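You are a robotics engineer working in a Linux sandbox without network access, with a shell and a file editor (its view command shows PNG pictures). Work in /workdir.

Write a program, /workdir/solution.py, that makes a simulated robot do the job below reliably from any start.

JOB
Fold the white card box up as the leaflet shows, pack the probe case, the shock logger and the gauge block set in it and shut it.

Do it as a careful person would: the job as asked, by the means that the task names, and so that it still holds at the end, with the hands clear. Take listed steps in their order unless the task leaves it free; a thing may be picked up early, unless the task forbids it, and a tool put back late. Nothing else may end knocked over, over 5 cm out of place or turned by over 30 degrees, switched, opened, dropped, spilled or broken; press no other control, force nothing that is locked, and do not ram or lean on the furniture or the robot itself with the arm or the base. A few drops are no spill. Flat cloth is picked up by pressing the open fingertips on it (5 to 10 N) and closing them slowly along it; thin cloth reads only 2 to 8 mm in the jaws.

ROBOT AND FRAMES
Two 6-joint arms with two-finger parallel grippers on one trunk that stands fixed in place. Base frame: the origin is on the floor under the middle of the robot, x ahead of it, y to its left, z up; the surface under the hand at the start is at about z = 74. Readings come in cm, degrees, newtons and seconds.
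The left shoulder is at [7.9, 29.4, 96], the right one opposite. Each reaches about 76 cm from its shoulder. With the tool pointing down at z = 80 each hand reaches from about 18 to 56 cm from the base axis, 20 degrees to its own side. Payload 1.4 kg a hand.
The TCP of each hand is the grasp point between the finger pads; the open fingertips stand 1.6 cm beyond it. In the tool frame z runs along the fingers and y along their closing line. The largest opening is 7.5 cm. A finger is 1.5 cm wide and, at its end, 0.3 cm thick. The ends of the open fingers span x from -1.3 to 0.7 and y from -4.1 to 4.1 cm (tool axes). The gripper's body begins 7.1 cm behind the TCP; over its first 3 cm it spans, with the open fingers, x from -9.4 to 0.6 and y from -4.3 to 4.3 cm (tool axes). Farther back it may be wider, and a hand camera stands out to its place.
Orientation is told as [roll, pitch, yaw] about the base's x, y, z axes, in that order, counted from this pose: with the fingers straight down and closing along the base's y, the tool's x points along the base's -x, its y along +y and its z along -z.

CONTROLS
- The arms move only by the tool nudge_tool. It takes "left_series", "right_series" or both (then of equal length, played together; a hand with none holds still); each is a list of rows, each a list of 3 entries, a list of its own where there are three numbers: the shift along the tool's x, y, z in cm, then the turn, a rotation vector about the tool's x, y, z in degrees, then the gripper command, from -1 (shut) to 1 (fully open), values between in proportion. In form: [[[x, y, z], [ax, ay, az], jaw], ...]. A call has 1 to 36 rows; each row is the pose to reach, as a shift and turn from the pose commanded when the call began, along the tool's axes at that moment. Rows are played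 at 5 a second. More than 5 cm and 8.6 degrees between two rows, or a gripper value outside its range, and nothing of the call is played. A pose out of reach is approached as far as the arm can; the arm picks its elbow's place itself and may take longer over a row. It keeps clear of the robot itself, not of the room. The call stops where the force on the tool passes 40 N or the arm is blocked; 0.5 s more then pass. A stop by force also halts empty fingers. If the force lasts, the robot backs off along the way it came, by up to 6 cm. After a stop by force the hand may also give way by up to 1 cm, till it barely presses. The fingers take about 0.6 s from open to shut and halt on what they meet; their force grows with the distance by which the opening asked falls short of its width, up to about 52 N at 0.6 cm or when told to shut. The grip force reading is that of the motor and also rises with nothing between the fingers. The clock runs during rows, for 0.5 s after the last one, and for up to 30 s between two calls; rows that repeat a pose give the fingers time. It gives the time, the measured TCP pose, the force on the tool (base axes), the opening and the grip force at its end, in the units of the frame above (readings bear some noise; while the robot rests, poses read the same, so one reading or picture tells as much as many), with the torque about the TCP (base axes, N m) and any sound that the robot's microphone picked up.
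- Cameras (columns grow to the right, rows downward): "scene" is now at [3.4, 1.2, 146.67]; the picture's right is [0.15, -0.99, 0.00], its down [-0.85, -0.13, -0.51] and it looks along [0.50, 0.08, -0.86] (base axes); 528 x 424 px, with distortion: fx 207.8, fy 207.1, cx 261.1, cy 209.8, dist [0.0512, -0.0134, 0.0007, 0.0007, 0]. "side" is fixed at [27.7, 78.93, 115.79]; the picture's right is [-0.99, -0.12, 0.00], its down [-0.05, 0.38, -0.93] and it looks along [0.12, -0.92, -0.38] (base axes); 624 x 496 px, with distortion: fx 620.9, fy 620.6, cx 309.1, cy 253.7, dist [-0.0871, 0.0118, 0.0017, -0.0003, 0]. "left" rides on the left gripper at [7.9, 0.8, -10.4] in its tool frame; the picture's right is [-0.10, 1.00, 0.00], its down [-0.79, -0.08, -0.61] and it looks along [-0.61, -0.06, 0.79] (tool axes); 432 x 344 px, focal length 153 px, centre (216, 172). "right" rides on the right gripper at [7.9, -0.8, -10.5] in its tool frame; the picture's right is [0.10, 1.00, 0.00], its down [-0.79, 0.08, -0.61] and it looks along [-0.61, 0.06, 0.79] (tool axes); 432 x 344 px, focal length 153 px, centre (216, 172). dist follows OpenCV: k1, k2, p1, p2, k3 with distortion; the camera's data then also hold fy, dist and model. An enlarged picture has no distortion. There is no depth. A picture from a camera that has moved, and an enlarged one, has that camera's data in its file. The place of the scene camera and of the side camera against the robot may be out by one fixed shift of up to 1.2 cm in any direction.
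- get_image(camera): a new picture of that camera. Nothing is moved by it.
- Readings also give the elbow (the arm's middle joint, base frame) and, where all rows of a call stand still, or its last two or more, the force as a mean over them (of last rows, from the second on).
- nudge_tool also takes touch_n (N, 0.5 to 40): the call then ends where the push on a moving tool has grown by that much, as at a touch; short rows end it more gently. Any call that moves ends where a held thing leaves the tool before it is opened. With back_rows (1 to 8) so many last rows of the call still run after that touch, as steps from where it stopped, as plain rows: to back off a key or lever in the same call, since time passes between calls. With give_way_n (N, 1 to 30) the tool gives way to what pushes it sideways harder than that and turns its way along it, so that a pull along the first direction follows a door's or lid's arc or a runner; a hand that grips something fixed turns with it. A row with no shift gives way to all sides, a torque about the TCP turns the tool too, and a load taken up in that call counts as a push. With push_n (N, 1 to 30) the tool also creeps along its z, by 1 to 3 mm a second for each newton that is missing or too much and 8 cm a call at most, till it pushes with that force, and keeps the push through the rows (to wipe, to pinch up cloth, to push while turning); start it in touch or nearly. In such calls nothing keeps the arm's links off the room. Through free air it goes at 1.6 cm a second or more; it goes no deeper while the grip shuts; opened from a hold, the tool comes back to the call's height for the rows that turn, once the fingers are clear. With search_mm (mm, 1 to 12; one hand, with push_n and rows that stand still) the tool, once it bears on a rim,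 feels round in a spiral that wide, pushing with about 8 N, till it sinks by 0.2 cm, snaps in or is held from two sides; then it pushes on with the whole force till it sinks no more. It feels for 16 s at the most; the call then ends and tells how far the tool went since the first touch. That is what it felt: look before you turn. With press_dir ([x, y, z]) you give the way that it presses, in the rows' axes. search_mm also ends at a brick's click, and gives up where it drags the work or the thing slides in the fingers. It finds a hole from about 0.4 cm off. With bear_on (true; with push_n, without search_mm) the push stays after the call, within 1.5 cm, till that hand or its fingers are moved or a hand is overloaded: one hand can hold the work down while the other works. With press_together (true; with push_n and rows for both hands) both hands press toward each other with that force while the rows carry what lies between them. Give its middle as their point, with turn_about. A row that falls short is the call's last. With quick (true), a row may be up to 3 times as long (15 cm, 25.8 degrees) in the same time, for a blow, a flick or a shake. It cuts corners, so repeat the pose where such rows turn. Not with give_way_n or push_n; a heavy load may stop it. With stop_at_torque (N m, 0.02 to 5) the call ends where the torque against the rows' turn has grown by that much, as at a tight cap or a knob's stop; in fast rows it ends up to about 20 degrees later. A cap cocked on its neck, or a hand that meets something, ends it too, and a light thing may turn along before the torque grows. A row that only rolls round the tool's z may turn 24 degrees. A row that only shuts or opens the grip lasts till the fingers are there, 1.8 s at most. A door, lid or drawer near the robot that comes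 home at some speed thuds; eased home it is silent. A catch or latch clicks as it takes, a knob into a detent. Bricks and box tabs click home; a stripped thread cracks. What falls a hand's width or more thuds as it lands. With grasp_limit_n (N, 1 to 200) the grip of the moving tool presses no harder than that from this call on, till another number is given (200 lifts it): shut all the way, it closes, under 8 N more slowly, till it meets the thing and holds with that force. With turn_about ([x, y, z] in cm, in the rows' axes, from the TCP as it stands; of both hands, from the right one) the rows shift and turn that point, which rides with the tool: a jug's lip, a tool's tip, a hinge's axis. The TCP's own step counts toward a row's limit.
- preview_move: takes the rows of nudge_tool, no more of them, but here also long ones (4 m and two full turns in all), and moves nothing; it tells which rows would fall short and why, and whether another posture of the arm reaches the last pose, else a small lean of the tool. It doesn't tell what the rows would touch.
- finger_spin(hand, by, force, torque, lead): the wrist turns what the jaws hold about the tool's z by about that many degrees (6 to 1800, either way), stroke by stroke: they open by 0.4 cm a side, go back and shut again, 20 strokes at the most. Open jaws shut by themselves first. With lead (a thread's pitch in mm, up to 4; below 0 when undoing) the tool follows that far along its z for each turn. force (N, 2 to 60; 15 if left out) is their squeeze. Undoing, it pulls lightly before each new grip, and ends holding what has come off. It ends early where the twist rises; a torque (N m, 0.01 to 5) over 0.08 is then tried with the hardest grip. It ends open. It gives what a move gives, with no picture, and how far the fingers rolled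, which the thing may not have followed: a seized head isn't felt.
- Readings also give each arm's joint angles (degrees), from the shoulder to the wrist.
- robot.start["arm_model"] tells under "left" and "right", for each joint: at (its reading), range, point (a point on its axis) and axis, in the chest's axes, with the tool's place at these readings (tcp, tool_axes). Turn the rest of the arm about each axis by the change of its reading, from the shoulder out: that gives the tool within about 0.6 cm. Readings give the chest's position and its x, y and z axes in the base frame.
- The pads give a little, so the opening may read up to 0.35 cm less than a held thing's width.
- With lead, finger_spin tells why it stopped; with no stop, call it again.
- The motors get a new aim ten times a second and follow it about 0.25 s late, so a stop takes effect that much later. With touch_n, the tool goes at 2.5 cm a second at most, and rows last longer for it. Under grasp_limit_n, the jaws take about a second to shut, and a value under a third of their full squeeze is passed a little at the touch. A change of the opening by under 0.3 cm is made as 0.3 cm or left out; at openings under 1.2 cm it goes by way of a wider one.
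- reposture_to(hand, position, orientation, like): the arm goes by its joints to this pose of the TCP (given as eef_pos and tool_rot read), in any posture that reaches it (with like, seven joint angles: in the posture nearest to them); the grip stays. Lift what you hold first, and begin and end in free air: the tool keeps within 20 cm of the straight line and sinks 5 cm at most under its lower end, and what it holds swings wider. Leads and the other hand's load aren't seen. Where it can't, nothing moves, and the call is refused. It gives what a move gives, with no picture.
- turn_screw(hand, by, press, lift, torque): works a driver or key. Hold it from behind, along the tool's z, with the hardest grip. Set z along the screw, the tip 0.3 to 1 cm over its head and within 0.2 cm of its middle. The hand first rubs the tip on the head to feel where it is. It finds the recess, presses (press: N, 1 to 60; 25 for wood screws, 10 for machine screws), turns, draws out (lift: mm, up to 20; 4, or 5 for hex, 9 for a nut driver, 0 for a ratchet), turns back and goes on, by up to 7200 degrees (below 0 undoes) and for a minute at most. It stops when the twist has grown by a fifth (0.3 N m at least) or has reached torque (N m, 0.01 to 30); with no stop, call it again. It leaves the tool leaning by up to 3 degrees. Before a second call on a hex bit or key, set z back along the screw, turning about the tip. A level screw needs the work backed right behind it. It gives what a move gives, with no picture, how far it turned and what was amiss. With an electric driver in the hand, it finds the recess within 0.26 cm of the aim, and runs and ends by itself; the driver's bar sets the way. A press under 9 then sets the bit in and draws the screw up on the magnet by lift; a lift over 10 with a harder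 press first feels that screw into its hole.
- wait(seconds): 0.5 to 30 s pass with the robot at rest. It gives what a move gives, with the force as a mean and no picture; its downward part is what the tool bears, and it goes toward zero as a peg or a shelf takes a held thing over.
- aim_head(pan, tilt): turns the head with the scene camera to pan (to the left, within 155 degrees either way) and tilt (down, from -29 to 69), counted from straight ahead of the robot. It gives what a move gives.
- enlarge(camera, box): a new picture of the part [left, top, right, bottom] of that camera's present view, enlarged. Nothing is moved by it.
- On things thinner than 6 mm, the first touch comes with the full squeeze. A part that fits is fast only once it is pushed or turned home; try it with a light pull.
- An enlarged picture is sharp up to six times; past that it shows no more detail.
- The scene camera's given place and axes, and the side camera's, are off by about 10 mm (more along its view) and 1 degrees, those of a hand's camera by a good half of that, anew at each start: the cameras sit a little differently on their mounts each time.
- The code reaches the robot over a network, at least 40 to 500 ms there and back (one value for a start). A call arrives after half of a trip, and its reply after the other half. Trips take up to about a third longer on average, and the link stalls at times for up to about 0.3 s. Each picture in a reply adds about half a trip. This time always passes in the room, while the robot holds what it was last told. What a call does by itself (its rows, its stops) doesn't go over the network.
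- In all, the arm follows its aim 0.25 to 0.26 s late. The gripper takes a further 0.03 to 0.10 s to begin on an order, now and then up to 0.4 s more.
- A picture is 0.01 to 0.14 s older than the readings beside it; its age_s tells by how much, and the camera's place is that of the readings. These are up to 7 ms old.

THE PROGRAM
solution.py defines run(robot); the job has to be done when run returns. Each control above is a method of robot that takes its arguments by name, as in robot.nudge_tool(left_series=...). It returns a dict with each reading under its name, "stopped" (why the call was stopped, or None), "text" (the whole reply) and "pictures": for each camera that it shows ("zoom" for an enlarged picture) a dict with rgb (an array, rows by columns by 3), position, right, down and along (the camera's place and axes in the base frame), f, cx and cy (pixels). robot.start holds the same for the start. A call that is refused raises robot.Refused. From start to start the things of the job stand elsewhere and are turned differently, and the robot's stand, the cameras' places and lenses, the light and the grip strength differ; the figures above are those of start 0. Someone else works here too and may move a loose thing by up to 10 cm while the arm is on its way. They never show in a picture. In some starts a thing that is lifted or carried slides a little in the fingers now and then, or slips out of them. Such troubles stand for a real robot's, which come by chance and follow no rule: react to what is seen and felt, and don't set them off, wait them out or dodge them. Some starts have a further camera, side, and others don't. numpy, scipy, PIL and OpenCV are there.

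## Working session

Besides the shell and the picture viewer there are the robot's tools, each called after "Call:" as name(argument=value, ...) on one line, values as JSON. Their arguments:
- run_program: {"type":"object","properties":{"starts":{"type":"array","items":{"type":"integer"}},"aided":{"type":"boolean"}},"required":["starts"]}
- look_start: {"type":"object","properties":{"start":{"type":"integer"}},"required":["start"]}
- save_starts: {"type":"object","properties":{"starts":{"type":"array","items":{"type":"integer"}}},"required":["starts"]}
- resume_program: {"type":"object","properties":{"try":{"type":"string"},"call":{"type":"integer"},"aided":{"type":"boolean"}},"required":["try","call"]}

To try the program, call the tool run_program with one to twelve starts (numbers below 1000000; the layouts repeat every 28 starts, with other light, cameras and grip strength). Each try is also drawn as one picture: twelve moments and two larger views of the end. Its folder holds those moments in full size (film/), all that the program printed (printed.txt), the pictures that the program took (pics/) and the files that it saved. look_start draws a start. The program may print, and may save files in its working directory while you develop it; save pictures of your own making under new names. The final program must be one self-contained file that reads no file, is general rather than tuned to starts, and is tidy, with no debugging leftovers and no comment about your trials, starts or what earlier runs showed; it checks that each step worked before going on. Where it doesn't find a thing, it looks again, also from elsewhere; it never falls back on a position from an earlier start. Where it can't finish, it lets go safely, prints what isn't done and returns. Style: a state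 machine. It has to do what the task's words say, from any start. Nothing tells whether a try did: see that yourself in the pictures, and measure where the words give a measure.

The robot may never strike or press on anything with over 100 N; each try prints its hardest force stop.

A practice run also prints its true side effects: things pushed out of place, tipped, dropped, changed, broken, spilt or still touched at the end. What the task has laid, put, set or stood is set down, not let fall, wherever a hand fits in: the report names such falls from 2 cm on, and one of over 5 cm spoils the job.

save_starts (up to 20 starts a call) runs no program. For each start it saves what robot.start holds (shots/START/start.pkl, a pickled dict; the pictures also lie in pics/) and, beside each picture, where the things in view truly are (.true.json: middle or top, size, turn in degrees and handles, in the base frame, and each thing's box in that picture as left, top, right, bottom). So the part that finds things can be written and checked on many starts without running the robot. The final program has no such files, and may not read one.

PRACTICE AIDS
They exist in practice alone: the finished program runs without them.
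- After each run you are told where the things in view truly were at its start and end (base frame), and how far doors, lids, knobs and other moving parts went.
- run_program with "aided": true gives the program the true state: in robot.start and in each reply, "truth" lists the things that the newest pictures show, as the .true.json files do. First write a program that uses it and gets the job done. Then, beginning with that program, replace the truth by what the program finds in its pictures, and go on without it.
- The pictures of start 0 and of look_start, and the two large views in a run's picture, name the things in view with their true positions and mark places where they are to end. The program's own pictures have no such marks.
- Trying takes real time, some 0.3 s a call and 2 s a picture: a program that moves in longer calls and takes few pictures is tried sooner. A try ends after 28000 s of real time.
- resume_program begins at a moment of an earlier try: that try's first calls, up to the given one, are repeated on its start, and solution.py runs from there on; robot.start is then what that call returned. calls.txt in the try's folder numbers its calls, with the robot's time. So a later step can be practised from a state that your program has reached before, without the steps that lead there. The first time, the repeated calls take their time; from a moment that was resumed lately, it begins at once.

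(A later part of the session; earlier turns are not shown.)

```bash
cd /workdir; cat src/a_geom.py src/b_blank.py
```

```text
import re

import cv2
import numpy as np
from scipy.optimize import least_squares
from scipy.spatial.transform import Rotation

UP = np.array([0.0, 0.0, 1.0])
TOOL_DOWN = np.diag([-1.0, 1.0, -1.0])
TABLE = 74.0
TIP = np.array([0.0, 0.0, 1.6])
OPEN = 7.5


class Trouble(Exception):
    """A step did not work."""


# ---------------------------------------------------------------- geometry

def vec(*values):
    return np.array(values, float)


def unit(v):
    v = np.asarray(v, float)
    return v / np.linalg.norm(v)


def sind(a):
    return np.sin(np.radians(a))


def cosd(a):
    return np.cos(np.radians(a))


def wrap(a):
    return (a + 180.0) % 360.0 - 180.0


def rot(axis, degrees):
    x, y, z = unit(axis)
    k = np.array([[0, -z, y], [z, 0, -x], [-y, x, 0]])
    return np.eye(3) + sind(degrees) * k + (1 - cosd(degrees)) * k @ k


def rotvec(matrix):
    return Rotation.from_matrix(matrix).as_rotvec(degrees=True)


def rigid(turn=None, shift=(0, 0, 0)):
    pose = np.eye(4)
    if turn is not None:
        pose[:3, :3] = turn
    pose[:3, 3] = shift
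    return pose


def turn_about(point, axis, degrees):
    turn = rot(axis, degrees)
    return rigid(turn, np.asarray(point, float) - turn @ point)


def inverse(pose):
    return rigid(pose[:3, :3].T, -pose[:3, :3].T @ pose[:3, 3])


def apply(pose, points):
    return np.asarray(points, float) @ pose[:3, :3].T + pose[:3, 3]


def planar(x, y, z, yaw):
    return rigid(rot(UP, yaw), (x, y, z))


def raised(pose, height):
    return rigid(None, height * UP) @ pose


def heading(azimuth):
    return vec(cosd(azimuth), sind(azimuth), 0)


def azimuth_of(way):
    return np.degrees(np.arctan2(way[1], way[0]))


def aim(tip, z, x, point=TIP):
    """Tool pose with `point` at `tip`, the fingers along z and the camera toward x."""
    z = unit(z)
    x = unit(np.asarray(x, float) - z * (z @ x))
    turn = np.array([x, np.cross(z, x), z]).T
    return rigid(turn, np.asarray(tip, float) - turn @ point)


def leaning(tip, azimuth, lean, camera):
    """Tool pose whose body leans toward `azimuth`, with its camera toward the azimuth `camera`."""
    turn = rot(heading(azimuth + 90), lean)
    return aim(tip, turn @ -UP, turn @ heading(camera))


def blend(a, b, share):
    turn = Rotation.from_rotvec(share * rotvec(a[:3, :3].T @ b[:3, :3]), degrees=True)
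    return rigid(a[:3, :3] @ turn.as_matrix(), a[:3, 3] + share * (b[:3, 3] - a[:3, 3]))


def gap(a, b):
    """Distance (cm) and angle (degrees) between two poses."""
    return np.linalg.norm(a[:3, 3] - b[:3, 3]), np.linalg.norm(rotvec(a[:3, :3].T @ b[:3, :3]))


def from_reading(position, rpy):
    return rigid(Rotation.from_euler("xyz", rpy, degrees=True).as_matrix() @ TOOL_DOWN, position)


class Chain:
    """Kinematics of one arm, from the model that the robot gives."""

    JOINTS = [0, 1, 3, 4, 5, 6]

    def __init__(self, model, chest):
        self.zero = np.array(model["at"])[self.JOINTS]
        self.limits = np.array(model["range"])[self.JOINTS]
        self.points = apply(chest, np.array(model["point"])[self.JOINTS])
        self.axes = np.array([chest[:3, :3] @ unit(model["axis"][j]) for j in self.JOINTS])
        u, _, v = np.linalg.svd(np.array(model["tool_axes"]).T)
        self.tool = chest @ rigid(u @ v, model["tcp"])

    def forward(self, q):
        """Tool pose, and a point and the direction of each joint's axis."""
        pose, points, axes = np.eye(4), [], []
        for point, axis, angle in zip(self.points, self.axes, q - self.zero):
            points.append(apply(pose, point))
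            axes.append(pose[:3, :3] @ axis)
            pose = pose @ turn_about(point, axis, angle)
        return pose @ self.tool, np.array(points), np.array(axes)

    def solve(self, goal, q, limited=True):
        """Joint angles for a tool pose, and by how much (cm) they miss it."""
        q = np.array(q, float)
        for _ in range(40):
            pose, points, axes = self.forward(q)
            error = np.r_[goal[:3, 3] - pose[:3, 3],
                          20 * np.radians(rotvec(goal[:3, :3] @ pose[:3, :3].T))]
            if error @ error < 1e-4:
                break
            jac = np.vstack([np.cross(axes, pose[:3, 3] - points).T, 20 * axes.T])
            step = np.degrees(jac.T @ np.linalg.solve(jac @ jac.T + 0.5 * np.eye(6), error))
            moved = q + step * min(1.0, 25 / np.abs(step).max())
            moved = np.clip(moved, *self.limits.T) if limited else moved
            if np.abs(moved - q).max() < 1e-3:
                break
            q = moved
        return q, np.linalg.norm(error)


    def posture(self, goal, q):
        """Like solve, but also tried from the middle of the wrist's range."""
        found = self.solve(goal, q)
        if found[1] < 0.2:
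            return found
        return min(found, self.solve(goal, np.r_[self.zero[:3], 45, 90, 0]), key=lambda result: result[1])

# ---------------------------------------------------------------- the card blank
# Box frame: origin under the floor's middle, x toward the front wall, z up.

CARD = 0.3
FLOOR_X, FLOOR_Y = 8.16, 9.15
WALL = 4.9
EAR_X = 7.82
TOP_X, INNER_X, INNER_END = 13.07, 13.76, 18.3
LID_X, FLAP_X, FLAP_END = -13.06, -28.35, -32.4
WING_Y, WING_END = 8.73, 12.8


def rectangle(x0, x1, y0, y1):
    return [(x0, y0), (x1, y0), (x1, y1), (x0, y1)]


def mirrored(half):
    return half + [(x, -y) for x, y in reversed(half)]


def blank_panels():
    """name: (parent, a point on its crease, the way it extends from there, convex outlines)."""
    tab = [(INNER_END - 0.1, 3.3), (18.6, 3.5), (18.6, 6.5), (INNER_END - 0.1, 6.7)]
    panels = {
        "floor": (None, (0, 0), (1, 0), [rectangle(-FLOOR_X, FLOOR_X, -FLOOR_Y, FLOOR_Y)]),
        "front": ("floor", (FLOOR_X, 0), (1, 0), [rectangle(FLOOR_X, TOP_X, -FLOOR_Y, FLOOR_Y)]),
        "top": ("front", (TOP_X, 0), (1, 0), [rectangle(TOP_X, INNER_X, -8.7, 8.7)]),
        "inner": ("top", (INNER_X, 0), (1, 0),
                  [mirrored([(INNER_X, 8.7), (INNER_END, 8.5)]), tab, [(x, -y) for x, y in tab]]),
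        "back": ("floor", (-FLOOR_X, 0), (-1, 0), [rectangle(LID_X, -FLOOR_X, -FLOOR_Y, FLOOR_Y)]),
        "lid": ("back", (LID_X, 0), (-1, 0), [rectangle(FLAP_X, LID_X, -WING_Y, WING_Y)]),
        "flap": ("lid", (FLAP_X, 0), (-1, 0), [mirrored([(FLAP_X, 8.15), (FLAP_END, 7.0)])]),
    }
    rim = FLOOR_Y + WALL
    sided = {
        "side": ("floor", (0, FLOOR_Y), (0, 1), rectangle(-EAR_X, EAR_X, FLOOR_Y, rim)),
        "front ear": ("side", (EAR_X, 0), (1, 0),
                      [(EAR_X, 9.38), (13.7, 9.38), (13.7, 12.72), (11.6, 13.82), (EAR_X, 13.82)]),
        "back ear": ("side", (-EAR_X, 0), (-1, 0),
                     [(-EAR_X, 9.38), (-13.38, 9.38), (-13.38, 12.78), (-11.35, 13.82), (-EAR_X, 13.82)]),
        "wing": ("lid", (0, WING_Y), (0, 1),
                 [(-13.6, WING_Y), (-13.82, 9.54), (-14.35, 10.36), (-15.25, 11.17), (-16.45, 11.99),
                  (-18.0, WING_END), (-26.0, WING_END), (-27.6, WING_Y)]),
    }
    for mark, s in (("+", 1), ("-", -1)):
        for name, (parent, (px, py), (dx, dy), outline) in sided.items():
            parent += mark if parent == "side" else ""
            panels[name + mark] = (parent, (px, s * py), (dx, s * dy), [[(x, s * y) for x, y in outline]])
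    return panels


PANELS = blank_panels()
HINGES = [name for name in PANELS if name != "floor"]
SLOTS = [rectangle(7.22, 7.68, 3.2, 6.8), rectangle(7.22, 7.68, -6.8, -3.2)]


def crease(name):
    """A point on a panel's crease and the axis about which it rises, on the flat blank."""
    _, (px, py), (dx, dy), _ = PANELS[name]
    return vec(px, py, CARD / 2), vec(dy, -dx, 0)


def lineage(name):
    return [] if name == "floor" else [name] + lineage(PANELS[name][0])


def riders(name):
    return [n for n in HINGES if name in lineage(n)]


def panel_poses(angles):
    """Where each panel of the flat blank has gone in the box frame, for these crease angles."""
    poses = {"floor": np.eye(4)}
    for name in HINGES:
        poses[name] = poses[PANELS[name][0]] @ turn_about(*crease(name), angles[name])
    return poses


class Piece:
    """A convex slab of a panel, as half spaces; its cut faces are dark, its creases white."""

    def __init__(self, panel, outline):
        corners = np.array(outline, float)
        following = np.roll(corners, -1, axis=0)
        if np.sum(corners[:, 0] * following[:, 1] - corners[:, 1] * following[:, 0]) < 0:
            corners = corners[::-1]
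            following = np.roll(corners, -1, axis=0)
        self.panel, self.corners, self.following = panel, corners, following
        along = following - corners
        outward = np.c_[along[:, 1], -along[:, 0]] / np.linalg.norm(along, axis=1)[:, None]
        self.normals = np.vstack([np.c_[outward, np.zeros(len(corners))], UP, -UP])
        self.offsets = np.r_[np.sum(outward * corners, axis=1), CARD, 0.0]
        joints = [n for n in HINGES if panel in (n, PANELS[n][0])]
        folded = [any(np.abs((np.array([a, b]) - PANELS[n][1]) @ PANELS[n][2]).max() < 0.02 for n in joints)
                  for a, b in zip(corners, following)]
        self.white = np.r_[folded, True, True].astype(bool)


PIECES = [Piece(name, outline) for name, (_, _, _, outlines) in PANELS.items() for outline in outlines]
SLOT_PIECES = [Piece("floor", outline) for outline in SLOTS]


def edge_samples(spacing):
    """Points along all outlines on the flat blank: panel, point, direction of the edge."""
    names, points, ways = [], [], []
    for piece in PIECES + SLOT_PIECES:
        for a, b in zip(piece.corners, piece.following):
            count = int(np.linalg.norm(b - a) / spacing)
            for share in (np.arange(count) + 0.5) / max(count, 1):
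                names.append(piece.panel)
                points.append(np.r_[a + share * (b - a), CARD])
                ways.append(np.r_[unit(b - a), 0.0])
    return np.array(names), np.array(points), np.array(ways)


def cast(poses, origin, rays):
    """Depth at which each ray meets the card (inf if it does not) and its whiteness (nan in shade)."""
    depth, white = np.full(len(rays), np.inf), np.zeros(len(rays), np.float32)
    rays = rays.astype(np.float32)
    for piece in PIECES:
        pose = poses[piece.panel]
        start = apply(inverse(pose), origin)
        slope = (piece.normals @ pose[:3, :3].T).astype(np.float32) @ rays.T
        slope[slope == 0] = 1e-9
        reach = (piece.offsets - piece.normals @ start).astype(np.float32)[:, None] / slope
        entering = np.where(slope < 0, reach, -np.inf)
        enter = entering.max(axis=0)
        hit = np.flatnonzero((enter < np.where(slope > 0, reach, np.inf).min(axis=0))
                             & (enter > 0) & (enter < depth))
        depth[hit] = enter[hit]
        shade = piece.white & (piece.normals @ pose[2, :3] < -0.1)
        white[hit] = np.where(shade, np.nan, piece.white)[entering[:, hit].argmax(axis=0)]
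        if piece.panel == "floor":
            spot = start + enter[hit, None] * (rays[hit] @ pose[:3, :3])
            for slot in SLOT_PIECES:
                white[hit[np.all(spot @ slot.normals[:-2].T < slot.offsets[:-2], axis=1)]] = 0
    return depth, white
```

```bash
cd /workdir; cat src/c_vision.py
```

```text
# ---------------------------------------------------------------- pictures

class View:
    """One pinhole picture. `card` is high on white card and near zero on wood and cut edges."""

    def __init__(self, picture):
        self.rgb = np.asarray(picture["rgb"]).astype(np.float32)
        self.f, self.centre = picture["f"], vec(picture["cx"], picture["cy"]) - 0.5
        u, _, v = np.linalg.svd(np.array([picture["right"], picture["down"], picture["along"]]).T)
        self.reported = rigid(u @ v, picture["position"])
        smooth = cv2.GaussianBlur(self.rgb, (0, 0), 0.5)
        self.light = smooth.mean(axis=2)
        self.card = smooth[..., 2] - 0.4 * smooth[..., 0]
        self.usable = np.zeros(self.light.shape, np.uint8)
        self.usable[3:-3, 3:-3] = 1
        self.panels = list(PANELS)

    def project(self, camera, points):
        """Pixels and depths of points given in the frame that `camera` is given in."""
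        local = (np.asarray(points, float) - camera[:3, 3]) @ camera[:3, :3]
        depth = np.maximum(local[..., 2], 1e-3)
        return self.centre + self.f * local[..., :2] / depth[..., None], local[..., 2]

    def rays(self, camera, pixels):
        flat = (np.asarray(pixels, float) - self.centre) / self.f
        return np.concatenate([flat, np.ones(flat.shape[:-1] + (1,))], axis=-1) @ camera[:3, :3].T

    def hide(self, camera, hull):
        """Mark the picture of a convex body as unusable."""
        pixels, depth = self.project(camera, hull)
        if np.all(depth > 0.5):
            outline = cv2.convexHull(np.clip(pixels, -4000, 4000).round().astype(np.int32))
            cv2.fillConvexPoly(self.usable, outline, 0)
            cv2.polylines(self.usable, [outline], True, 0, 5)

    @staticmethod
    def sample(image, pixels):
        pixels = pixels.astype(np.float32)
        return cv2.remap(image, pixels[..., 0], pixels[..., 1], cv2.INTER_LINEAR, borderValue=0)


def hand_hulls(opening):
    """Convex bodies (tool frame) that cover the fingers and the gripper's body."""
    half = max(4.5, opening / 2 + 2.7)
    hulls = [np.array([(x, y, z) for x, z in ((-0.5, -5.6), (-9.6, -4.2), (-9.6, -9), (-1.5, -9))
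                       for y in (-half, half)])]
    for s in (1, -1):
        sections = ((0.7, 1.7, 0.35), (-0.6, 1.7, 0.35), (0.7, -5.6, 2.5), (-9.4, -4.2, 1.0), (-6, -5.6, 2.5))
        hulls.append(np.array([(x, s * (opening / 2 + t), z) for x, z, thick in sections for t in (0, thick)]))
    return hulls


WRIST_HULLS = [np.array([(x, y, z) for x in xs for y in (-half, half) for z in zs])
               for xs, half, zs in (((-8, 0), 4, (-9, -24)), ((0, 10), 2, (-10.5, -14)))]


class Edges:
    """The card's outlines as one picture should show them, matched across each edge."""

    STEP = 2 / 3
    HALF = 6
    SAMPLES = edge_samples(0.55)

    def __init__(self, view, camera, angles, reach, only):
        chosen = np.isin(self.SAMPLES[0], only)
        names, points, ways = (a[chosen] for a in self.SAMPLES)
        poses = panel_poses(angles)
        for name in set(names):
            own, pose = names == name, poses[name]
            points[own, 2] = CARD * (apply(inverse(pose), camera[:3, 3])[2] > CARD / 2)
            points[own], ways[own] = apply(pose, points[own]), ways[own] @ pose[:3, :3].T
        pixels, depth = view.project(camera, points)
        along = view.project(camera, points + 0.1 * ways)[0] - pixels
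        length = np.linalg.norm(along, axis=1)
        normals = np.c_[along[:, 1], -along[:, 0]] / np.maximum(length, 1e-9)[:, None]
        across = self.STEP * np.arange(-self.HALF, self.HALF + 1)
        strips = pixels[:, None] + across[:, None] * normals[:, None]
        keep = np.flatnonzero((depth > 2) & (length > 0.12) & view.sample(view.usable, strips).all(axis=1))
        met, white = cast(poses, camera[:3, 3], view.rays(camera, strips[keep]).reshape(-1, 3))
        met, white = met.reshape(-1, len(across)), white.reshape(-1, len(across))
        middle = slice(self.HALF - 1, self.HALF + 2)
        seen = (met[:, self.HALF] > depth[keep] - 0.5) & (white[:, middle].std(axis=1) > 0)
        seen &= np.isfinite(white).all(axis=1)
        keep, pattern = keep[seen], white[seen].astype(np.float32)
        self.names, self.points, self.pixels = names[keep], points[keep], pixels[keep]
        self.normals, self.depth = normals[keep], depth[keep]
        self.weights = np.minimum(1.0, length[keep] * 4)
        self.reach = int(reach / self.STEP)
        self.scores = np.zeros((len(keep), 2 * self.reach + 1), np.float32)
        if len(keep):
            self.polarity = pattern[:, :3].mean(axis=1) - pattern[:, -3:].mean(axis=1)
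            self.match(view, cv2.GaussianBlur(pattern, (7, 1), 1.2, borderType=cv2.BORDER_REPLICATE))

    def match(self, view, pattern):
        """Score from 0 to 1 of each edge point for each shift along its normal."""
        across = self.STEP * np.arange(-self.HALF - self.reach, self.HALF + self.reach + 1)
        strips = self.pixels[:, None] + across[:, None] * self.normals[:, None]

        def windows(image):
            return np.lib.stride_tricks.sliding_window_view(view.sample(image, strips), pattern.shape[1], axis=1)

        card = windows(view.card)
        pattern = pattern - pattern.mean(axis=1, keepdims=True)
        size = np.linalg.norm(pattern, axis=1, keepdims=True)
        response = np.einsum("nsk,nk->ns", card, pattern / size)
        likeness = response / (card.std(axis=2) * np.sqrt(pattern.shape[1]) + 2.0)
        contrast = response / size / (windows(view.light).max(axis=2) + 10.0)
        self.response = response
        self.scores = (np.clip(likeness, 0, 1) ** 2 * np.clip((contrast - 0.04) / 0.1, 0, 1)
                       * windows(view.usable).all(axis=2))

    def best(self, spread):
        """The likeliest shift (pixels) of each point within about `spread`, and its score."""
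        shifts = self.STEP * np.arange(-self.reach, self.reach + 1)
        rows = np.arange(len(self.scores))
        k = np.clip((self.scores * np.exp(-0.5 * (shifts / spread) ** 2)).argmax(axis=1), 2, len(shifts) - 3)
        k += np.argmax([self.response[rows, k + d] for d in (-1, 0, 1)], axis=0) - 1
        a, b, c = (self.response[rows, k + d] for d in (-1, 0, 1))
        fine = np.clip(0.5 * (c - a) / np.maximum(2 * b - a - c, 1e-6), -1, 1)
        return shifts[k] + self.STEP * fine, self.scores[rows, k]

    def agreement(self):
        """Score of each point where the model has it."""
        return self.scores[:, self.reach - 1:self.reach + 2].max(axis=1)


class Estimate:
    """Kalman estimate of the box's place, its crease angles and the errors of the arms' joints."""

    BOX = np.arange(3)
    ANGLE = {name: 3 + i for i, name in enumerate(HINGES)}
    ERROR = {"left": np.arange(17, 23), "right": np.arange(23, 29)}
    BLOOM = 29
    JOINT_ERROR = vec(0.7, 1.0, 1.0, 2.5, 2.5, 2.5)

    def __init__(self):
        self.mean = np.zeros(30)
        self.cov = np.diag(np.r_[[0.1] * 3, [0.3] * 14, self.JOINT_ERROR, self.JOINT_ERROR, 0.3] ** 2)
        self.slack = np.zeros(3)
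        self.random = np.random.default_rng(0)

    def box(self, mean=None):
        x, y, yaw = (self.mean if mean is None else mean)[self.BOX]
        return planar(x, y, TABLE, yaw)

    def angles(self, mean=None):
        return {name: (self.mean if mean is None else mean)[i] for name, i in self.ANGLE.items()}

    def loosen(self, indices, spread):
        self.cov[indices, indices] += np.square(spread)

    def expect(self, name, angle, spread):
        i = self.ANGLE[name]
        self.mean[i], self.cov[i, :], self.cov[:, i] = angle, 0, 0
        self.cov[i, i] = spread ** 2

    def edges(self, view, mean, reach, only=None):
        camera = view.locate(mean[self.ERROR[view.source]])[0]
        return Edges(view, inverse(self.box(mean)) @ camera, self.angles(mean), reach, only or view.panels)

    def jacobian(self, view, mean, edges):
        """Pixels that each edge point moves along its normal for a unit of each unknown."""
        camera, twists = view.locate(mean[self.ERROR[view.source]])
        box, degree = self.box(mean), np.pi / 180
        points = apply(box, edges.points)
        flat = (edges.pixels - view.centre) / view.f
        pull = np.c_[edges.normals, -np.sum(edges.normals * flat, axis=1)] @ camera[:3, :3].T
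        pull *= (view.f / edges.depth)[:, None]
        wrench = np.c_[pull, np.cross(points, pull)]
        jac = np.zeros((len(points), len(mean)))
        jac[:, :2] = pull[:, :2]
        jac[:, 2] = wrench @ twist(box[:3, 3], UP) * degree
        poses = panel_poses(self.angles(mean))
        for name, i in self.ANGLE.items():
            point, axis = crease(name)
            pose = box @ poses[name]
            rides = np.isin(edges.names, riders(name))
            jac[rides, i] = wrench[rides] @ twist(apply(pose, point), pose[:3, :3] @ axis) * degree
        jac[:, self.ERROR[view.source]] = -wrench @ twists.T
        jac[:, self.BLOOM] = edges.polarity
        return jac

    def search(self, view, mean, cov, reach=24):
        """Coarse fit: draw states from the prior and keep narrowing on those that score best."""
        edges = self.edges(view, mean, reach)
        if len(edges.names) < 20:
            return mean
        values, vectors = np.linalg.eigh(cov)
        root = vectors * np.sqrt(np.maximum(values, 0))
        jac = self.jacobian(view, mean, edges) @ root / edges.STEP
        _, strength, ways = np.linalg.svd(jac, full_matrices=False)
        ways = ways[strength > 0.7 * np.sqrt(len(jac))]
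        if not len(ways):
            return mean
        jac, rows = (jac @ ways.T).astype(np.float32), np.arange(len(jac))
        centre, shape = np.zeros(len(ways)), np.eye(len(ways))
        for blur in (5.0, 4.0, 3.0, 2.0, 1.5):
            scores = cv2.GaussianBlur(edges.scores, (31, 1), blur, borderType=cv2.BORDER_CONSTANT)
            scores[:, [0, -1]] = 0
            draws = centre + self.random.standard_normal((800, len(ways))) @ shape.T
            index = np.clip(draws.astype(np.float32) @ jac.T + edges.reach + 0.5, 0, 2 * edges.reach)
            total = scores[rows, index.astype(int)] @ edges.weights - 0.25 * np.sum(draws ** 2, axis=1)
            elite = draws[np.argsort(-total)[:30]]
            centre = elite.mean(axis=0)
            shape = np.linalg.cholesky(0.9 * np.cov(elite.T).reshape(shape.shape) + 0.1 * shape @ shape.T)
        return mean + root @ ways.T @ centre

    def refine(self, view, mean, prior, cov, spreads=(6.0, 3.0, 1.5, 1.0)):
        """Robust least squares from `mean` on. Gives the state, its covariance and the last edges."""
        information = np.linalg.inv(cov)
        for spread in spreads:
            edges = self.edges(view, mean, 2 * spread + 2)
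            if len(edges.names) < 20:
                return prior, cov, edges
            jac = self.jacobian(view, mean, edges)
            shifts, scores = edges.best(spread * 1.5)
            step = np.zeros(len(mean))
            for _ in range(5):
                weights = 0.5 * edges.weights * scores / (1 + ((shifts - jac @ step) / (0.6 * spread)) ** 2) ** 2
                normal = information + jac.T @ (weights[:, None] * jac)
                step = np.linalg.solve(normal, jac.T @ (weights * shifts) + information @ (prior - mean))
            mean = mean + step
        return mean, np.linalg.inv(normal), edges

    def scan(self, view, mean, name, low, high):
        """The angle of one crease, between two bounds, at which its panels match the picture best."""
        trial, best = mean.copy(), (-np.inf, mean[self.ANGLE[name]])
        for angle in np.arange(low, high + 0.1, 3.0):
            trial[self.ANGLE[name]] = angle
            edges = self.edges(view, trial, 2, riders(name))
            best = max(best, (np.sum(edges.weights * (edges.agreement() - 0.3)), angle))
        return best[1]

    def widened(self, factor):
        cov = self.cov.copy()
        cov[self.BOX, self.BOX] += (factor * self.slack) ** 2
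        return cov

    def place(self, view):
        """Fit the view's panels; where the box may have slid, try other places until one fits."""
        around = [(np.cos(a), np.sin(a)) for a in np.arange(8) * np.pi / 4]
        offsets = [(0, 0)] + [(r * x, r * y) for r in (2.5, 5.0) for x, y in around if self.slack[0] > 0.4]
        best = (-np.inf, 0.0, self.mean)
        for offset in offsets:
            mean = self.mean.copy()
            mean[:2] += self.slack[:2] * offset
            mean, _, edges = self.refine(view, self.search(view, mean, self.widened(1)), self.mean, self.widened(3))
            share, amount = merit(edges)
            if share * amount > best[0]:
                best = (share * amount, share, mean)
            if best[1] > 0.8 and best[0] > 50:
                break
        return best[2]

    def update(self, view, unknown):
        """Take in a picture, if the blank can be fitted to it. Gives the merit of the fit."""
        view.panels = [name for name in PANELS if not set(lineage(name)) & set(unknown)]
        mean = self.place(view)
        for name, bounds in unknown.items():
            mean[self.ANGLE[name]] = self.scan(view, mean, name, *bounds)
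            self.expect(name, mean[self.ANGLE[name]], 6.0)
        view.panels = list(PANELS)
        mean, cov, edges = self.refine(view, mean, self.mean, self.widened(3), (1.5, 1.0))
        share, amount = merit(edges)
        if share > 0.5:
            self.mean, self.cov, self.slack = mean, cov, np.zeros(3)
        return share, amount


def twist(point, axis):
    """Motion of a unit turn (one radian) about an axis through a point."""
    return np.r_[np.cross(point, axis), axis]


def merit(edges):
    """Share of the expected edges that the picture bears out, and their amount."""
    found = np.sum(edges.weights * (edges.agreement() > 0.35))
    return found / (np.sum(edges.weights) + 5.0), found


def finger_apex(opening, s):
    """The corner of a fingertip (tool frame) that stands out in the hand's own camera."""
    return vec(0.5, s * (opening / 2 + 0.12), 1.6)


def find_apex(view, mount, opening, s):
    """Pixel of the end of one dark finger against a lighter ground, or None."""
    apex = finger_apex(opening, s)
    (guess, behind), depth = view.project(mount, [apex, apex + vec(-0.5, s * 0.12, -1.0)])
    forward = unit(guess - behind)
    scale = view.f / depth[0]
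    a, b = np.meshgrid(np.arange(-1.3, 1.3, 0.02), np.arange(-1.6, 1.4, 0.02))
    pixels = guess + scale * (b[..., None] * forward + a[..., None] * vec(forward[1], -forward[0]))
    patch = view.sample(view.light, pixels)
    dark, ground = np.percentile(patch[:25], 10), np.percentile(patch[-50:], 30)
    if ground < 1.6 * dark + 10:
        return None
    _, labels = cv2.connectedComponents((patch < (dark + ground) / 2 + 3).astype(np.uint8))
    sizes = np.bincount(labels[:10].ravel(), minlength=2)
    rows, columns = np.nonzero(labels == 1 + sizes[1:].argmax())
    if len(rows) < 300 or rows.max() > len(patch) - 5:
        return None
    end = rows >= rows.max() - 6
    return pixels[rows.max(), int(round(columns[end].mean()))]


def mount_shift(sightings):
    """Shift of a hand camera in the tool frame that brings the fingertips to where they are seen."""
    rows, sides = [], []
    for view, mount, apex, pixel in sightings:
        ray = unit(view.rays(mount, pixel))
        rows.append(np.eye(3) - np.outer(ray, ray))
        sides.append(rows[-1] @ (apex - mount[:3, 3]))
    rows, sides = np.vstack(rows + [0.05 * np.eye(3)]), np.concatenate(sides + [np.zeros(3)])
    shift = np.linalg.lstsq(rows, sides, rcond=None)[0]
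    return shift, np.abs(rows @ shift - sides)[:-3].max()
```

```bash
cd /workdir; cat src/d_rig.py; cat dev/x.py
```

```text
# ---------------------------------------------------------------- the robot

HANDS = ("left", "right")
OTHER = {"left": "right", "right": "left"}
PARKED = {"left": (22, 46, 100), "right": (18, -54, 100)}
GIVE = vec(0.75, 0.75, 0.72, 4.0, 4.0, 4.0)  # degrees that each soft joint yields to 1 N m


class Lost(Trouble):
    """The box is not where it was."""


class Arm:
    """What is known of one arm: its kinematics, its last command and its camera's mount."""

    def __init__(self, name, start):
        self.name = name
        chest = rigid(np.array(start["chest axes"]).T, start["chest position"])
        self.chain = Chain(start["arm_model"][name], chest)
        self.mount_shift = np.zeros(3)
        self.note(start)
        self.command, self.asked = self.pose, self.opening
        self.seen_at = self.q

    def note(self, reply):
        self.pose = from_reading(reply[self.name + "_eef_pos"], reply[self.name + "_tool_rot"])
        rough = np.array(reply[self.name + "_joint angles"])[Chain.JOINTS]
        self.q = self.chain.solve(self.pose, rough, limited=False)[0]
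        self.opening = reply[self.name + "_gripper_width"]
        self.grip = reply[self.name + "_finger_force"]
        self.force = np.array(reply.get(self.name + "_mean force", reply[self.name + "_wrist_force"]))


class Rig:
    """Moves the hands in the box's frame and keeps the estimate up to date from their cameras."""

    def __init__(self, robot):
        self.robot = robot
        self.arms = {hand: Arm(hand, robot.start) for hand in HANDS}
        self.estimate = Estimate()
        self.plan = None
        self.clicks = 0

    def call(self, control, **arguments):
        try:
            reply = getattr(self.robot, control)(**arguments)
        except self.robot.Refused as refusal:
            raise Trouble("the robot refused: %s" % refusal) from refusal
        if "left_eef_pos" in reply:
            for arm in self.arms.values():
                arm.note(reply)
        self.clicks += sum(sounds.count("click") for sounds in re.findall(r"heard:(.*)", reply["text"]))
        return reply

    def wait(self, seconds):
        self.call("wait", seconds=seconds)

    def box(self):
        return self.estimate.box()

    def angle(self, name):
        return self.estimate.angles()[name]

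    def error(self, hand):
        return self.estimate.mean[Estimate.ERROR[hand]]

    def tool(self, hand):
        """True pose of a tool in the base frame."""
        arm = self.arms[hand]
        return arm.chain.forward(arm.q + self.error(hand))[0]

    def local(self, hand):
        return inverse(self.box()) @ self.tool(hand)

    def bearing(self, hand, point):
        """Azimuth and distance from a point to an arm's base, in the box frame."""
        way = apply(inverse(self.box()), self.arms[hand].chain.points[0]) - point
        return azimuth_of(way), np.hypot(way[0], way[1])

    # -- seeing

    def hand_view(self, hand, picture):
        arm, other, view = self.arms[hand], self.arms[OTHER[hand]], View(picture)
        view.source = hand
        view.mount = rigid(None, arm.mount_shift) @ inverse(arm.pose) @ view.reported
        view.camera = self.tool(hand) @ view.mount
        for hull in hand_hulls(arm.opening):
            view.hide(view.mount, hull)
        for hull in hand_hulls(other.opening) + WRIST_HULLS:
            view.hide(view.camera, apply(self.tool(other.name), hull))
        q = arm.q

        def locate(error):
            tool, points, axes = arm.chain.forward(q + error)
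            return tool @ view.mount, np.radians([twist(p, a) for p, a in zip(points, axes)])

        view.locate = locate
        return view

    def picture(self, hand):
        return self.hand_view(hand, self.call("get_image", camera=hand)["pictures"][hand])

    def overview(self):
        """The whole work place through the head camera, with both arms out of the way."""
        self.park(*HANDS)
        self.call("aim_head", pan=-5, tilt=58)
        view = View(self.call("get_image", camera="scene")["pictures"]["scene"])
        pixels = view.project(view.reported, [(x, y, TABLE) for x in (18, 72) for y in (-58, 42)])[0]
        pixels = np.clip(pixels, 0, view.light.shape[::-1]).astype(int)
        box = [*pixels.min(axis=0).tolist(), *pixels.max(axis=0).tolist()]
        return View(self.call("enlarge", camera="scene", box=box)["pictures"]["zoom"])

    def calibrate(self, hand):
        """Find where a hand's camera sits from the fingertips in its own picture."""
        arm, sightings = self.arms[hand], []
        view = self.hand_view(hand, self.call("enlarge", camera=hand, box=[136, 96, 296, 224])["pictures"]["zoom"])
        for s in (1, -1):
            pixel = find_apex(view, view.mount, arm.opening, s)
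            if pixel is None:
                return False
            sightings.append((view, view.mount, finger_apex(arm.opening, s), pixel))
        shift, misfit = mount_shift(sightings)
        if misfit < 0.08:
            arm.mount_shift = arm.mount_shift + shift
        return misfit < 0.08

    def glance(self, hand, unknown=None):
        """Fit the blank to a new picture. `unknown` gives bounds for creases that may be anywhere."""
        estimate, arm = self.estimate, self.arms[hand]
        view = self.picture(hand)
        travel = np.abs(arm.q - arm.seen_at).max()
        estimate.loosen(Estimate.ERROR[hand], Estimate.JOINT_ERROR * min(0.3, 0.08 + travel / 200))
        arm.seen_at = arm.q
        return estimate.update(view, unknown or {})

    def look(self, hand, unknown=None):
        """Like glance, but the blank has to be found."""
        if self.glance(hand, unknown)[0] < 0.3:
            raise Lost("the box is not where it was")

    def disturb(self, shift, turn):
        """The box may have slid by about so much."""
        self.estimate.slack = np.hypot(self.estimate.slack, [shift, shift, turn])

    # -- moving

    def order(self, hand, pose, force=None, point=TIP):
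        """The pose to command for a true pose (base frame) at which `point` pushes with `force`."""
        arm = self.arms[hand]
        q, miss = arm.chain.posture(pose, arm.q)
        if miss > 1.5:
            raise Trouble("the %s hand cannot reach %s" % (hand, pose[:3, 3].round()))
        _, points, axes = arm.chain.forward(q)
        if force is not None:
            q = q + GIVE * (np.cross(axes, apply(pose, point) - points) @ force) / 100
        return arm.chain.forward(np.clip(q - self.error(hand), *arm.chain.limits.T))[0]

    def play(self, rows, carrying=False, **options):
        """Play rows of (commanded pose, opening) for one or both hands. True if all were reached.

        A stop also takes the push from a hand that holds the work, so that is taken up again. So are
        the rows, if it was only card that slipped from between the fingers."""
        idle, whole = [hand for hand in HANDS if hand not in rows], True
        for _ in range(12):
            count = max(len(series) for series in rows.values())
            rows = {hand: series + series[-1:] * (count - len(series)) for hand, series in rows.items()}
            arguments = {}
            for hand, series in rows.items():
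                back = inverse(self.arms[hand].command)
                arguments[hand + "_series"] = [
                    [(back @ pose)[:3, 3].tolist(), rotvec((back @ pose)[:3, :3]).tolist(),
                     float(np.clip(2 * opening / OPEN - 1, -1, 1))] for pose, opening in series[:36]]
            reply = self.call("nudge_tool", **arguments, **options)
            halt = re.search(r"stopped in row (\d+)", reply["text"])
            done = int(halt.group(1)) if halt else min(count, 36)
            for hand, series in rows.items():
                self.arms[hand].command, self.arms[hand].asked = series[min(done, count) - 1]
            wanted = {hand: [(arm.command, arm.asked)] for hand, arm in self.arms.items()}
            fell_short = [hand for hand in HANDS if hand + " hand out of reach" in reply["text"]]
            for hand in HANDS if reply["stopped"] else fell_short:
                self.arms[hand].command = self.arms[hand].pose
            if fell_short or reply["stopped"] and (carrying or "left the tool" not in reply["text"]):
                if not (whole and idle and reply["stopped"]):
                    return False
                rows, whole = {hand: self.rows(hand, wanted[hand], 4.0) for hand in idle}, False
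            elif reply["stopped"]:
                rows = {hand: self.rows(hand, wanted[hand] + rows.get(hand, [])[done:], 4.0) for hand in HANDS}
            elif done < count:
                rows = {hand: series[done:] for hand, series in rows.items()}
            else:
                return whole
        return False

    def rows(self, hand, waypoints, step):
        """Short rows along straight lines through (commanded pose, opening) waypoints."""
        arm, series = self.arms[hand], []
        last, width = arm.command, arm.asked
        for pose, opening in waypoints:
            opening = width if opening is None else opening
            distance, angle = gap(last, pose)
            count = int(max(1, np.ceil(distance / step), np.ceil(angle / min(8.0, 4 * step))))
            series += [(blend(last, pose, k / count), width + (opening - width) * k / count)
                       for k in range(1, count + 1)]
            last, width = pose, opening
        return series

    def move(self, hand, stops, step=3.0, **options):
        """Move through stops of (true pose in the box frame, opening[, force, point that pushes])."""
        return self.move_both({hand: stops}, step, **options)

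    def move_both(self, stops, step=3.0, **options):
        box, rows = self.box(), {}
        for hand, series in stops.items():
            waypoints = [(self.order(hand, box @ pose, *([box[:3, :3] @ load[0], *load[1:]] if load else [])), opening)
                         for pose, opening, *load in series]
            rows[hand] = self.rows(hand, waypoints, step)
        return self.play(rows, **options)

    def journey(self, hand, goal, opening, height):
        """Rows up to a height, across and down to a pose (base frame), the wrist turning as its joints can."""
        arm, goal = self.arms[hand], self.order(hand, goal)
        start, end = (raised(pose, max(0.0, TABLE + height - apply(pose, TIP)[2])) for pose in (arm.pose, goal))
        if gap(start, end)[0] < 6 and gap(start, end)[1] < 30:
            return self.rows(hand, [(goal, opening)], 3.0)
        first = arm.chain.posture(start, arm.q)[0]
        last = arm.chain.posture(end, first)[0]
        waypoints = []
        for share in np.linspace(0, 1, 2 + int(np.abs(last - first).max() / 25)):
            q = first + share * (last - first)
            pose = rigid(arm.chain.forward(q)[0][:3, :3], start[:3, 3] + share * (end - start)[:3, 3])
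            q = np.clip(arm.chain.solve(pose, q)[0], *(arm.chain.limits + (2, -2)).T)
            waypoints.append((arm.chain.forward(q)[0], opening if share else None))
        return self.rows(hand, waypoints + [(goal, opening)], 4.0)

    def travel(self, hand, pose, opening, height=11.0):
        """Go through free air to a pose in the box frame, and come to rest there."""
        if not self.play({hand: self.journey(hand, self.box() @ pose, opening, height)}, grasp_limit_n=200):
            raise Trouble("the %s hand was held up on its way" % hand)
        self.trim(hand)

    def park(self, *hands):
        goals = {hand: aim(PARKED[hand], -UP, (-1, 0, 0)) for hand in hands}
        rows = {hand: self.journey(hand, goal, OPEN, 20.0) for hand, goal in goals.items()
                if gap(self.tool(hand), goal)[0] > 4}
        if rows and not self.play(rows, grasp_limit_n=200):
            raise Trouble("a hand was held up on its way back")

    def let_go(self, hand, opening=None, height=8.0):
        """Take the load off a hand, open it and lift it."""
        pose, opening = self.local(hand), opening or self.arms[hand].opening
        self.move(hand, [(pose, opening)] * 3 + [(raised(pose, height), opening)], 2.0, grasp_limit_n=200)

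    def trim(self, hand):
        """In free air the arm rests close to its command: take that for the command."""
        arm = self.arms[hand]
        lag = arm.chain.solve(arm.command, arm.q, limited=False)[0] - arm.q
        arm.command = arm.chain.forward(arm.q + np.clip(lag, -0.2, 0.2))[0]

    def reaches(self, hand, poses, margin=4.0):
        """Whether an arm can take these poses (base frame) with its joints off their ends."""
        chain, q = self.arms[hand].chain, self.arms[hand].q
        for pose in poses:
            q, miss = chain.posture(pose, q)
            if miss > 0.2 or np.abs(q[:, None] - chain.limits).min() < margin or q[2] < 20:
                return False
        return True


# ---- experiment helpers
import pickle, base64, zlib
np.set_printoptions(precision=2,suppress=True,linewidth=200)
LOG=open('log.txt','w')
def say(*a): print(*a,file=LOG); LOG.flush()
SHORT={'right side':'side+','left side':'side-','right front ear':'front ear+','left front ear':'front ear-','right back ear':'back ear+','left back ear':'back ear-','front wall':'front','wall top':'top','inner wall':'inner','back wall':'back','lid':'lid','lid flap':'flap','right lid wing':'wing+','left lid wing':'wing-'}
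ABB={'side+':'s+','side-':'s-','front ear+':'fe+','front ear-':'fe-','back ear+':'be+','back ear-':'be-','front':'F','top':'T','inner':'I','back':'B','lid':'L','flap':'fl','wing+':'w+','wing-':'w-'}
class Spy:
    def __init__(s,robot): s.rb=robot; s.start=robot.start; s.Refused=robot.Refused; s.T={}; s.t=0; s.n=0; s.fresh=set(); s.see(robot.start); s.pics={}
    def see(s,r):
        if r.get('truth'): s.fresh=set()
        for t in r.get('truth') or []:
            n=t['name'].replace('white card box ',''); s.T[SHORT.get(n,n)]=t; s.fresh.add(SHORT.get(n,n))
        s.t=r.get('t',s.t)
    def __getattr__(s,n):
        def f(**k):
            r=getattr(s.rb,n)(**k); s.n+=1; s.see(r); s.pics.update(r.get('pictures') or {})
            m=[l for l in r.get('text','').split('\n') if not l.startswith(('t:','left_','right_','chest','head pan','taken','stops so far','left joints allow','right joints allow','truth')) and 'times; it has' not in l and 'as much as was asked' not in l and l.strip()]
            if m: say('   >> #%d'%s.n,' / '.join(m)[:200])
            return r
        return f
def ang(g,names=None):
    T=g.robot.T; A=g.estimate.angles(); x,y,yaw=g.estimate.mean[:3]
    if 'white card box' not in T: return 'box %.1f %.1f y%d | '%(x,y,yaw)+' '.join('%s=%d'%(ABB[n],round(A[n])) for n in (names or HINGES) if abs(A[n])>1.5)
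    b=T['white card box']
    return 'box %.1f %.1f y%d t%d (%+.1f %+.1f %+d)| '%(*b['centre'][:2],b['yaw']%360-90,b['tilt'],x-b['centre'][0],y-b['centre'][1],round(wrap(yaw-b['yaw']+90)))+' '.join('%s=%d%s%s'%(ABB[n],round(T[n]['now']),'' if n in g.robot.fresh else '?','(%d)'%round(A[n]) if abs(A[n]-T[n]['now'])>3 else '') for n in (names or HINGES) if n in T and (abs(T[n]['now'])>2.5 or abs(A[n])>3))

import copy,time,traceback
CHEAT=False; STOP=None; PICS=True; JOB=[None]; DUMP=open('looks.pkl','wb'); T0=time.time()
def tbox(g):
    b=g.robot.T.get('white card box')
    return planar(*b['centre'][:2],74,b['yaw']-90) if b else g.box()
def hand(g,h):
    a=g.arms[h]; L=inverse(tbox(g))@g.tool(h); return '%s %s %s w%.1f g%.0f F%s'%(h[0],*(np.round(apply(L,vec(0,k*a.opening/2,1.6)),1) for k in (1,-1)),a.opening,a.grip,np.round(a.force@g.box()[:3,:3]).astype(int))
def armstate(g): return {h:{k:copy.deepcopy(v) for k,v in a.__dict__.items() if k!='chain'} for h,a in g.arms.items()}
_picture=Rig.picture
def picture(g,h):
    v=_picture(g,h); E=g.estimate
    pickle.dump(dict(n=g.robot.n,hand=h,arms=armstate(g),mean=E.mean.copy(),cov=E.cov.copy(),slack=E.slack.copy(),unknown=getattr(g,'unk','goods'),T=dict(g.robot.T),fresh=set(g.robot.fresh),
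        by=[f.name for f in traceback.extract_stack()[-7:-1] if f.name not in ('glance','look','_look')]),DUMP); DUMP.flush(); g.unk='goods'
    return v
Rig.picture=picture
_glance=Rig.glance
def glance(g,h,unknown=None):
    g.unk=unknown; r=_glance(g,h,unknown); say('%d #%d look %s m%.2f/%d'%(g.robot.t,g.robot.n,h[0],*r),ang(g))
    if CHEAT:
        for n in HINGES:
            if n in g.robot.fresh and abs(g.angle(n)-g.robot.T[n]['now'])>2: g.estimate.expect(n,g.robot.T[n]['now'],1.0)
    return r
Rig.glance=glance
_sight_goods=sight_goods
def sight_goods(view,camera,name):
    r=_sight_goods(view,camera,name); t=JOB[0].rig.robot.T.get(name)
    if t: say('   goods',name,t['centre'],t['yaw'],t['tilt'],'err',None if r is None else (np.round(r[:2]-t['centre'][:2],1),round((r[2]-t['yaw']+90)%180-90)))
    return r
class Stop(Exception): pass
def save(job,tag):
    g=job.rig; P=copy.copy(g.plan)
    if P is not None:
        P.view=copy.copy(P.view); P.view.rgb=P.view.rgb.astype(np.uint8); P.view.light=P.view.card=P.rgb=P.wood=P.pale=None; P.view=P.view.__dict__; P.maps={k:m.astype(np.float16) for k,m in P.maps.items()}; P=P.__dict__
    d=dict(arms=armstate(g),E=g.estimate.__dict__,start=g.robot.start0,n=g.robot.n,T=g.robot.T,plan=P,clicks=g.clicks,job={k:v for k,v in job.__dict__.items() if k!='rig'},state=tag)
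    open('ck_%s.b64'%tag,'wb').write(base64.b64encode(zlib.compress(pickle.dumps(d)))); say('== checkpoint',tag,'call',g.robot.n,'t',int(g.robot.t),'real',int(time.time()-T0))
def DBG(text,picture=True):
    job=JOB[0]; g=job.rig
    if not picture and hasattr(Job,text):
        if text not in job.__dict__.setdefault('seen_states',[]): job.seen_states.append(text); save(job,text)
        else: say('== again',text)
        if text==STOP: raise Stop()
        return
    if picture and PICS:
        g.robot.get_image(camera='scene')
        say('%d #%d %s:'%(g.robot.t,g.robot.n,text),*(hand(g,h) for h in HANDS if apply(g.local(h),TIP)[2]<20),ang(g).split('|')[1])
    else: say('%d #%d %s'%(g.robot.t,g.robot.n,text))
def begin(robot):
    rb=Spy(robot)
    if not CK:
        rb.start0={k:v for k,v in robot.start.items() if k not in('pictures','truth','text')}; JOB[0]=Job(rb); return JOB[0]
    d=pickle.loads(zlib.decompress(base64.b64decode(CK))); rb.start=rb.start0=d['start']; job=JOB[0]=Job(rb); g=job.rig; rb.n=d['n']; rb.T=d['T']; g.clicks=d['clicks']
    for h,a in g.arms.items(): a.__dict__.update(d['arms'][h])
    g.estimate.__dict__.update(d['E']); job.__dict__.update(d['job']); job.seen_states=[]
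    if d['plan']:
        g.plan=Plan.__new__(Plan); g.plan.__dict__.update(d['plan']); v=View.__new__(View); v.__dict__.update(g.plan.view); v.rgb=v.rgb.astype(np.float32); g.plan.view=v
    job.find_blank=getattr(job,d['state']); return job
def run(robot):
    job=begin(robot)
    try: job.run()
    except Stop: pass
    except Exception: say(traceback.format_exc()); print(traceback.format_exc()[-400:])
    say('real',int(time.time()-T0),'t',int(job.rig.robot.t))
```

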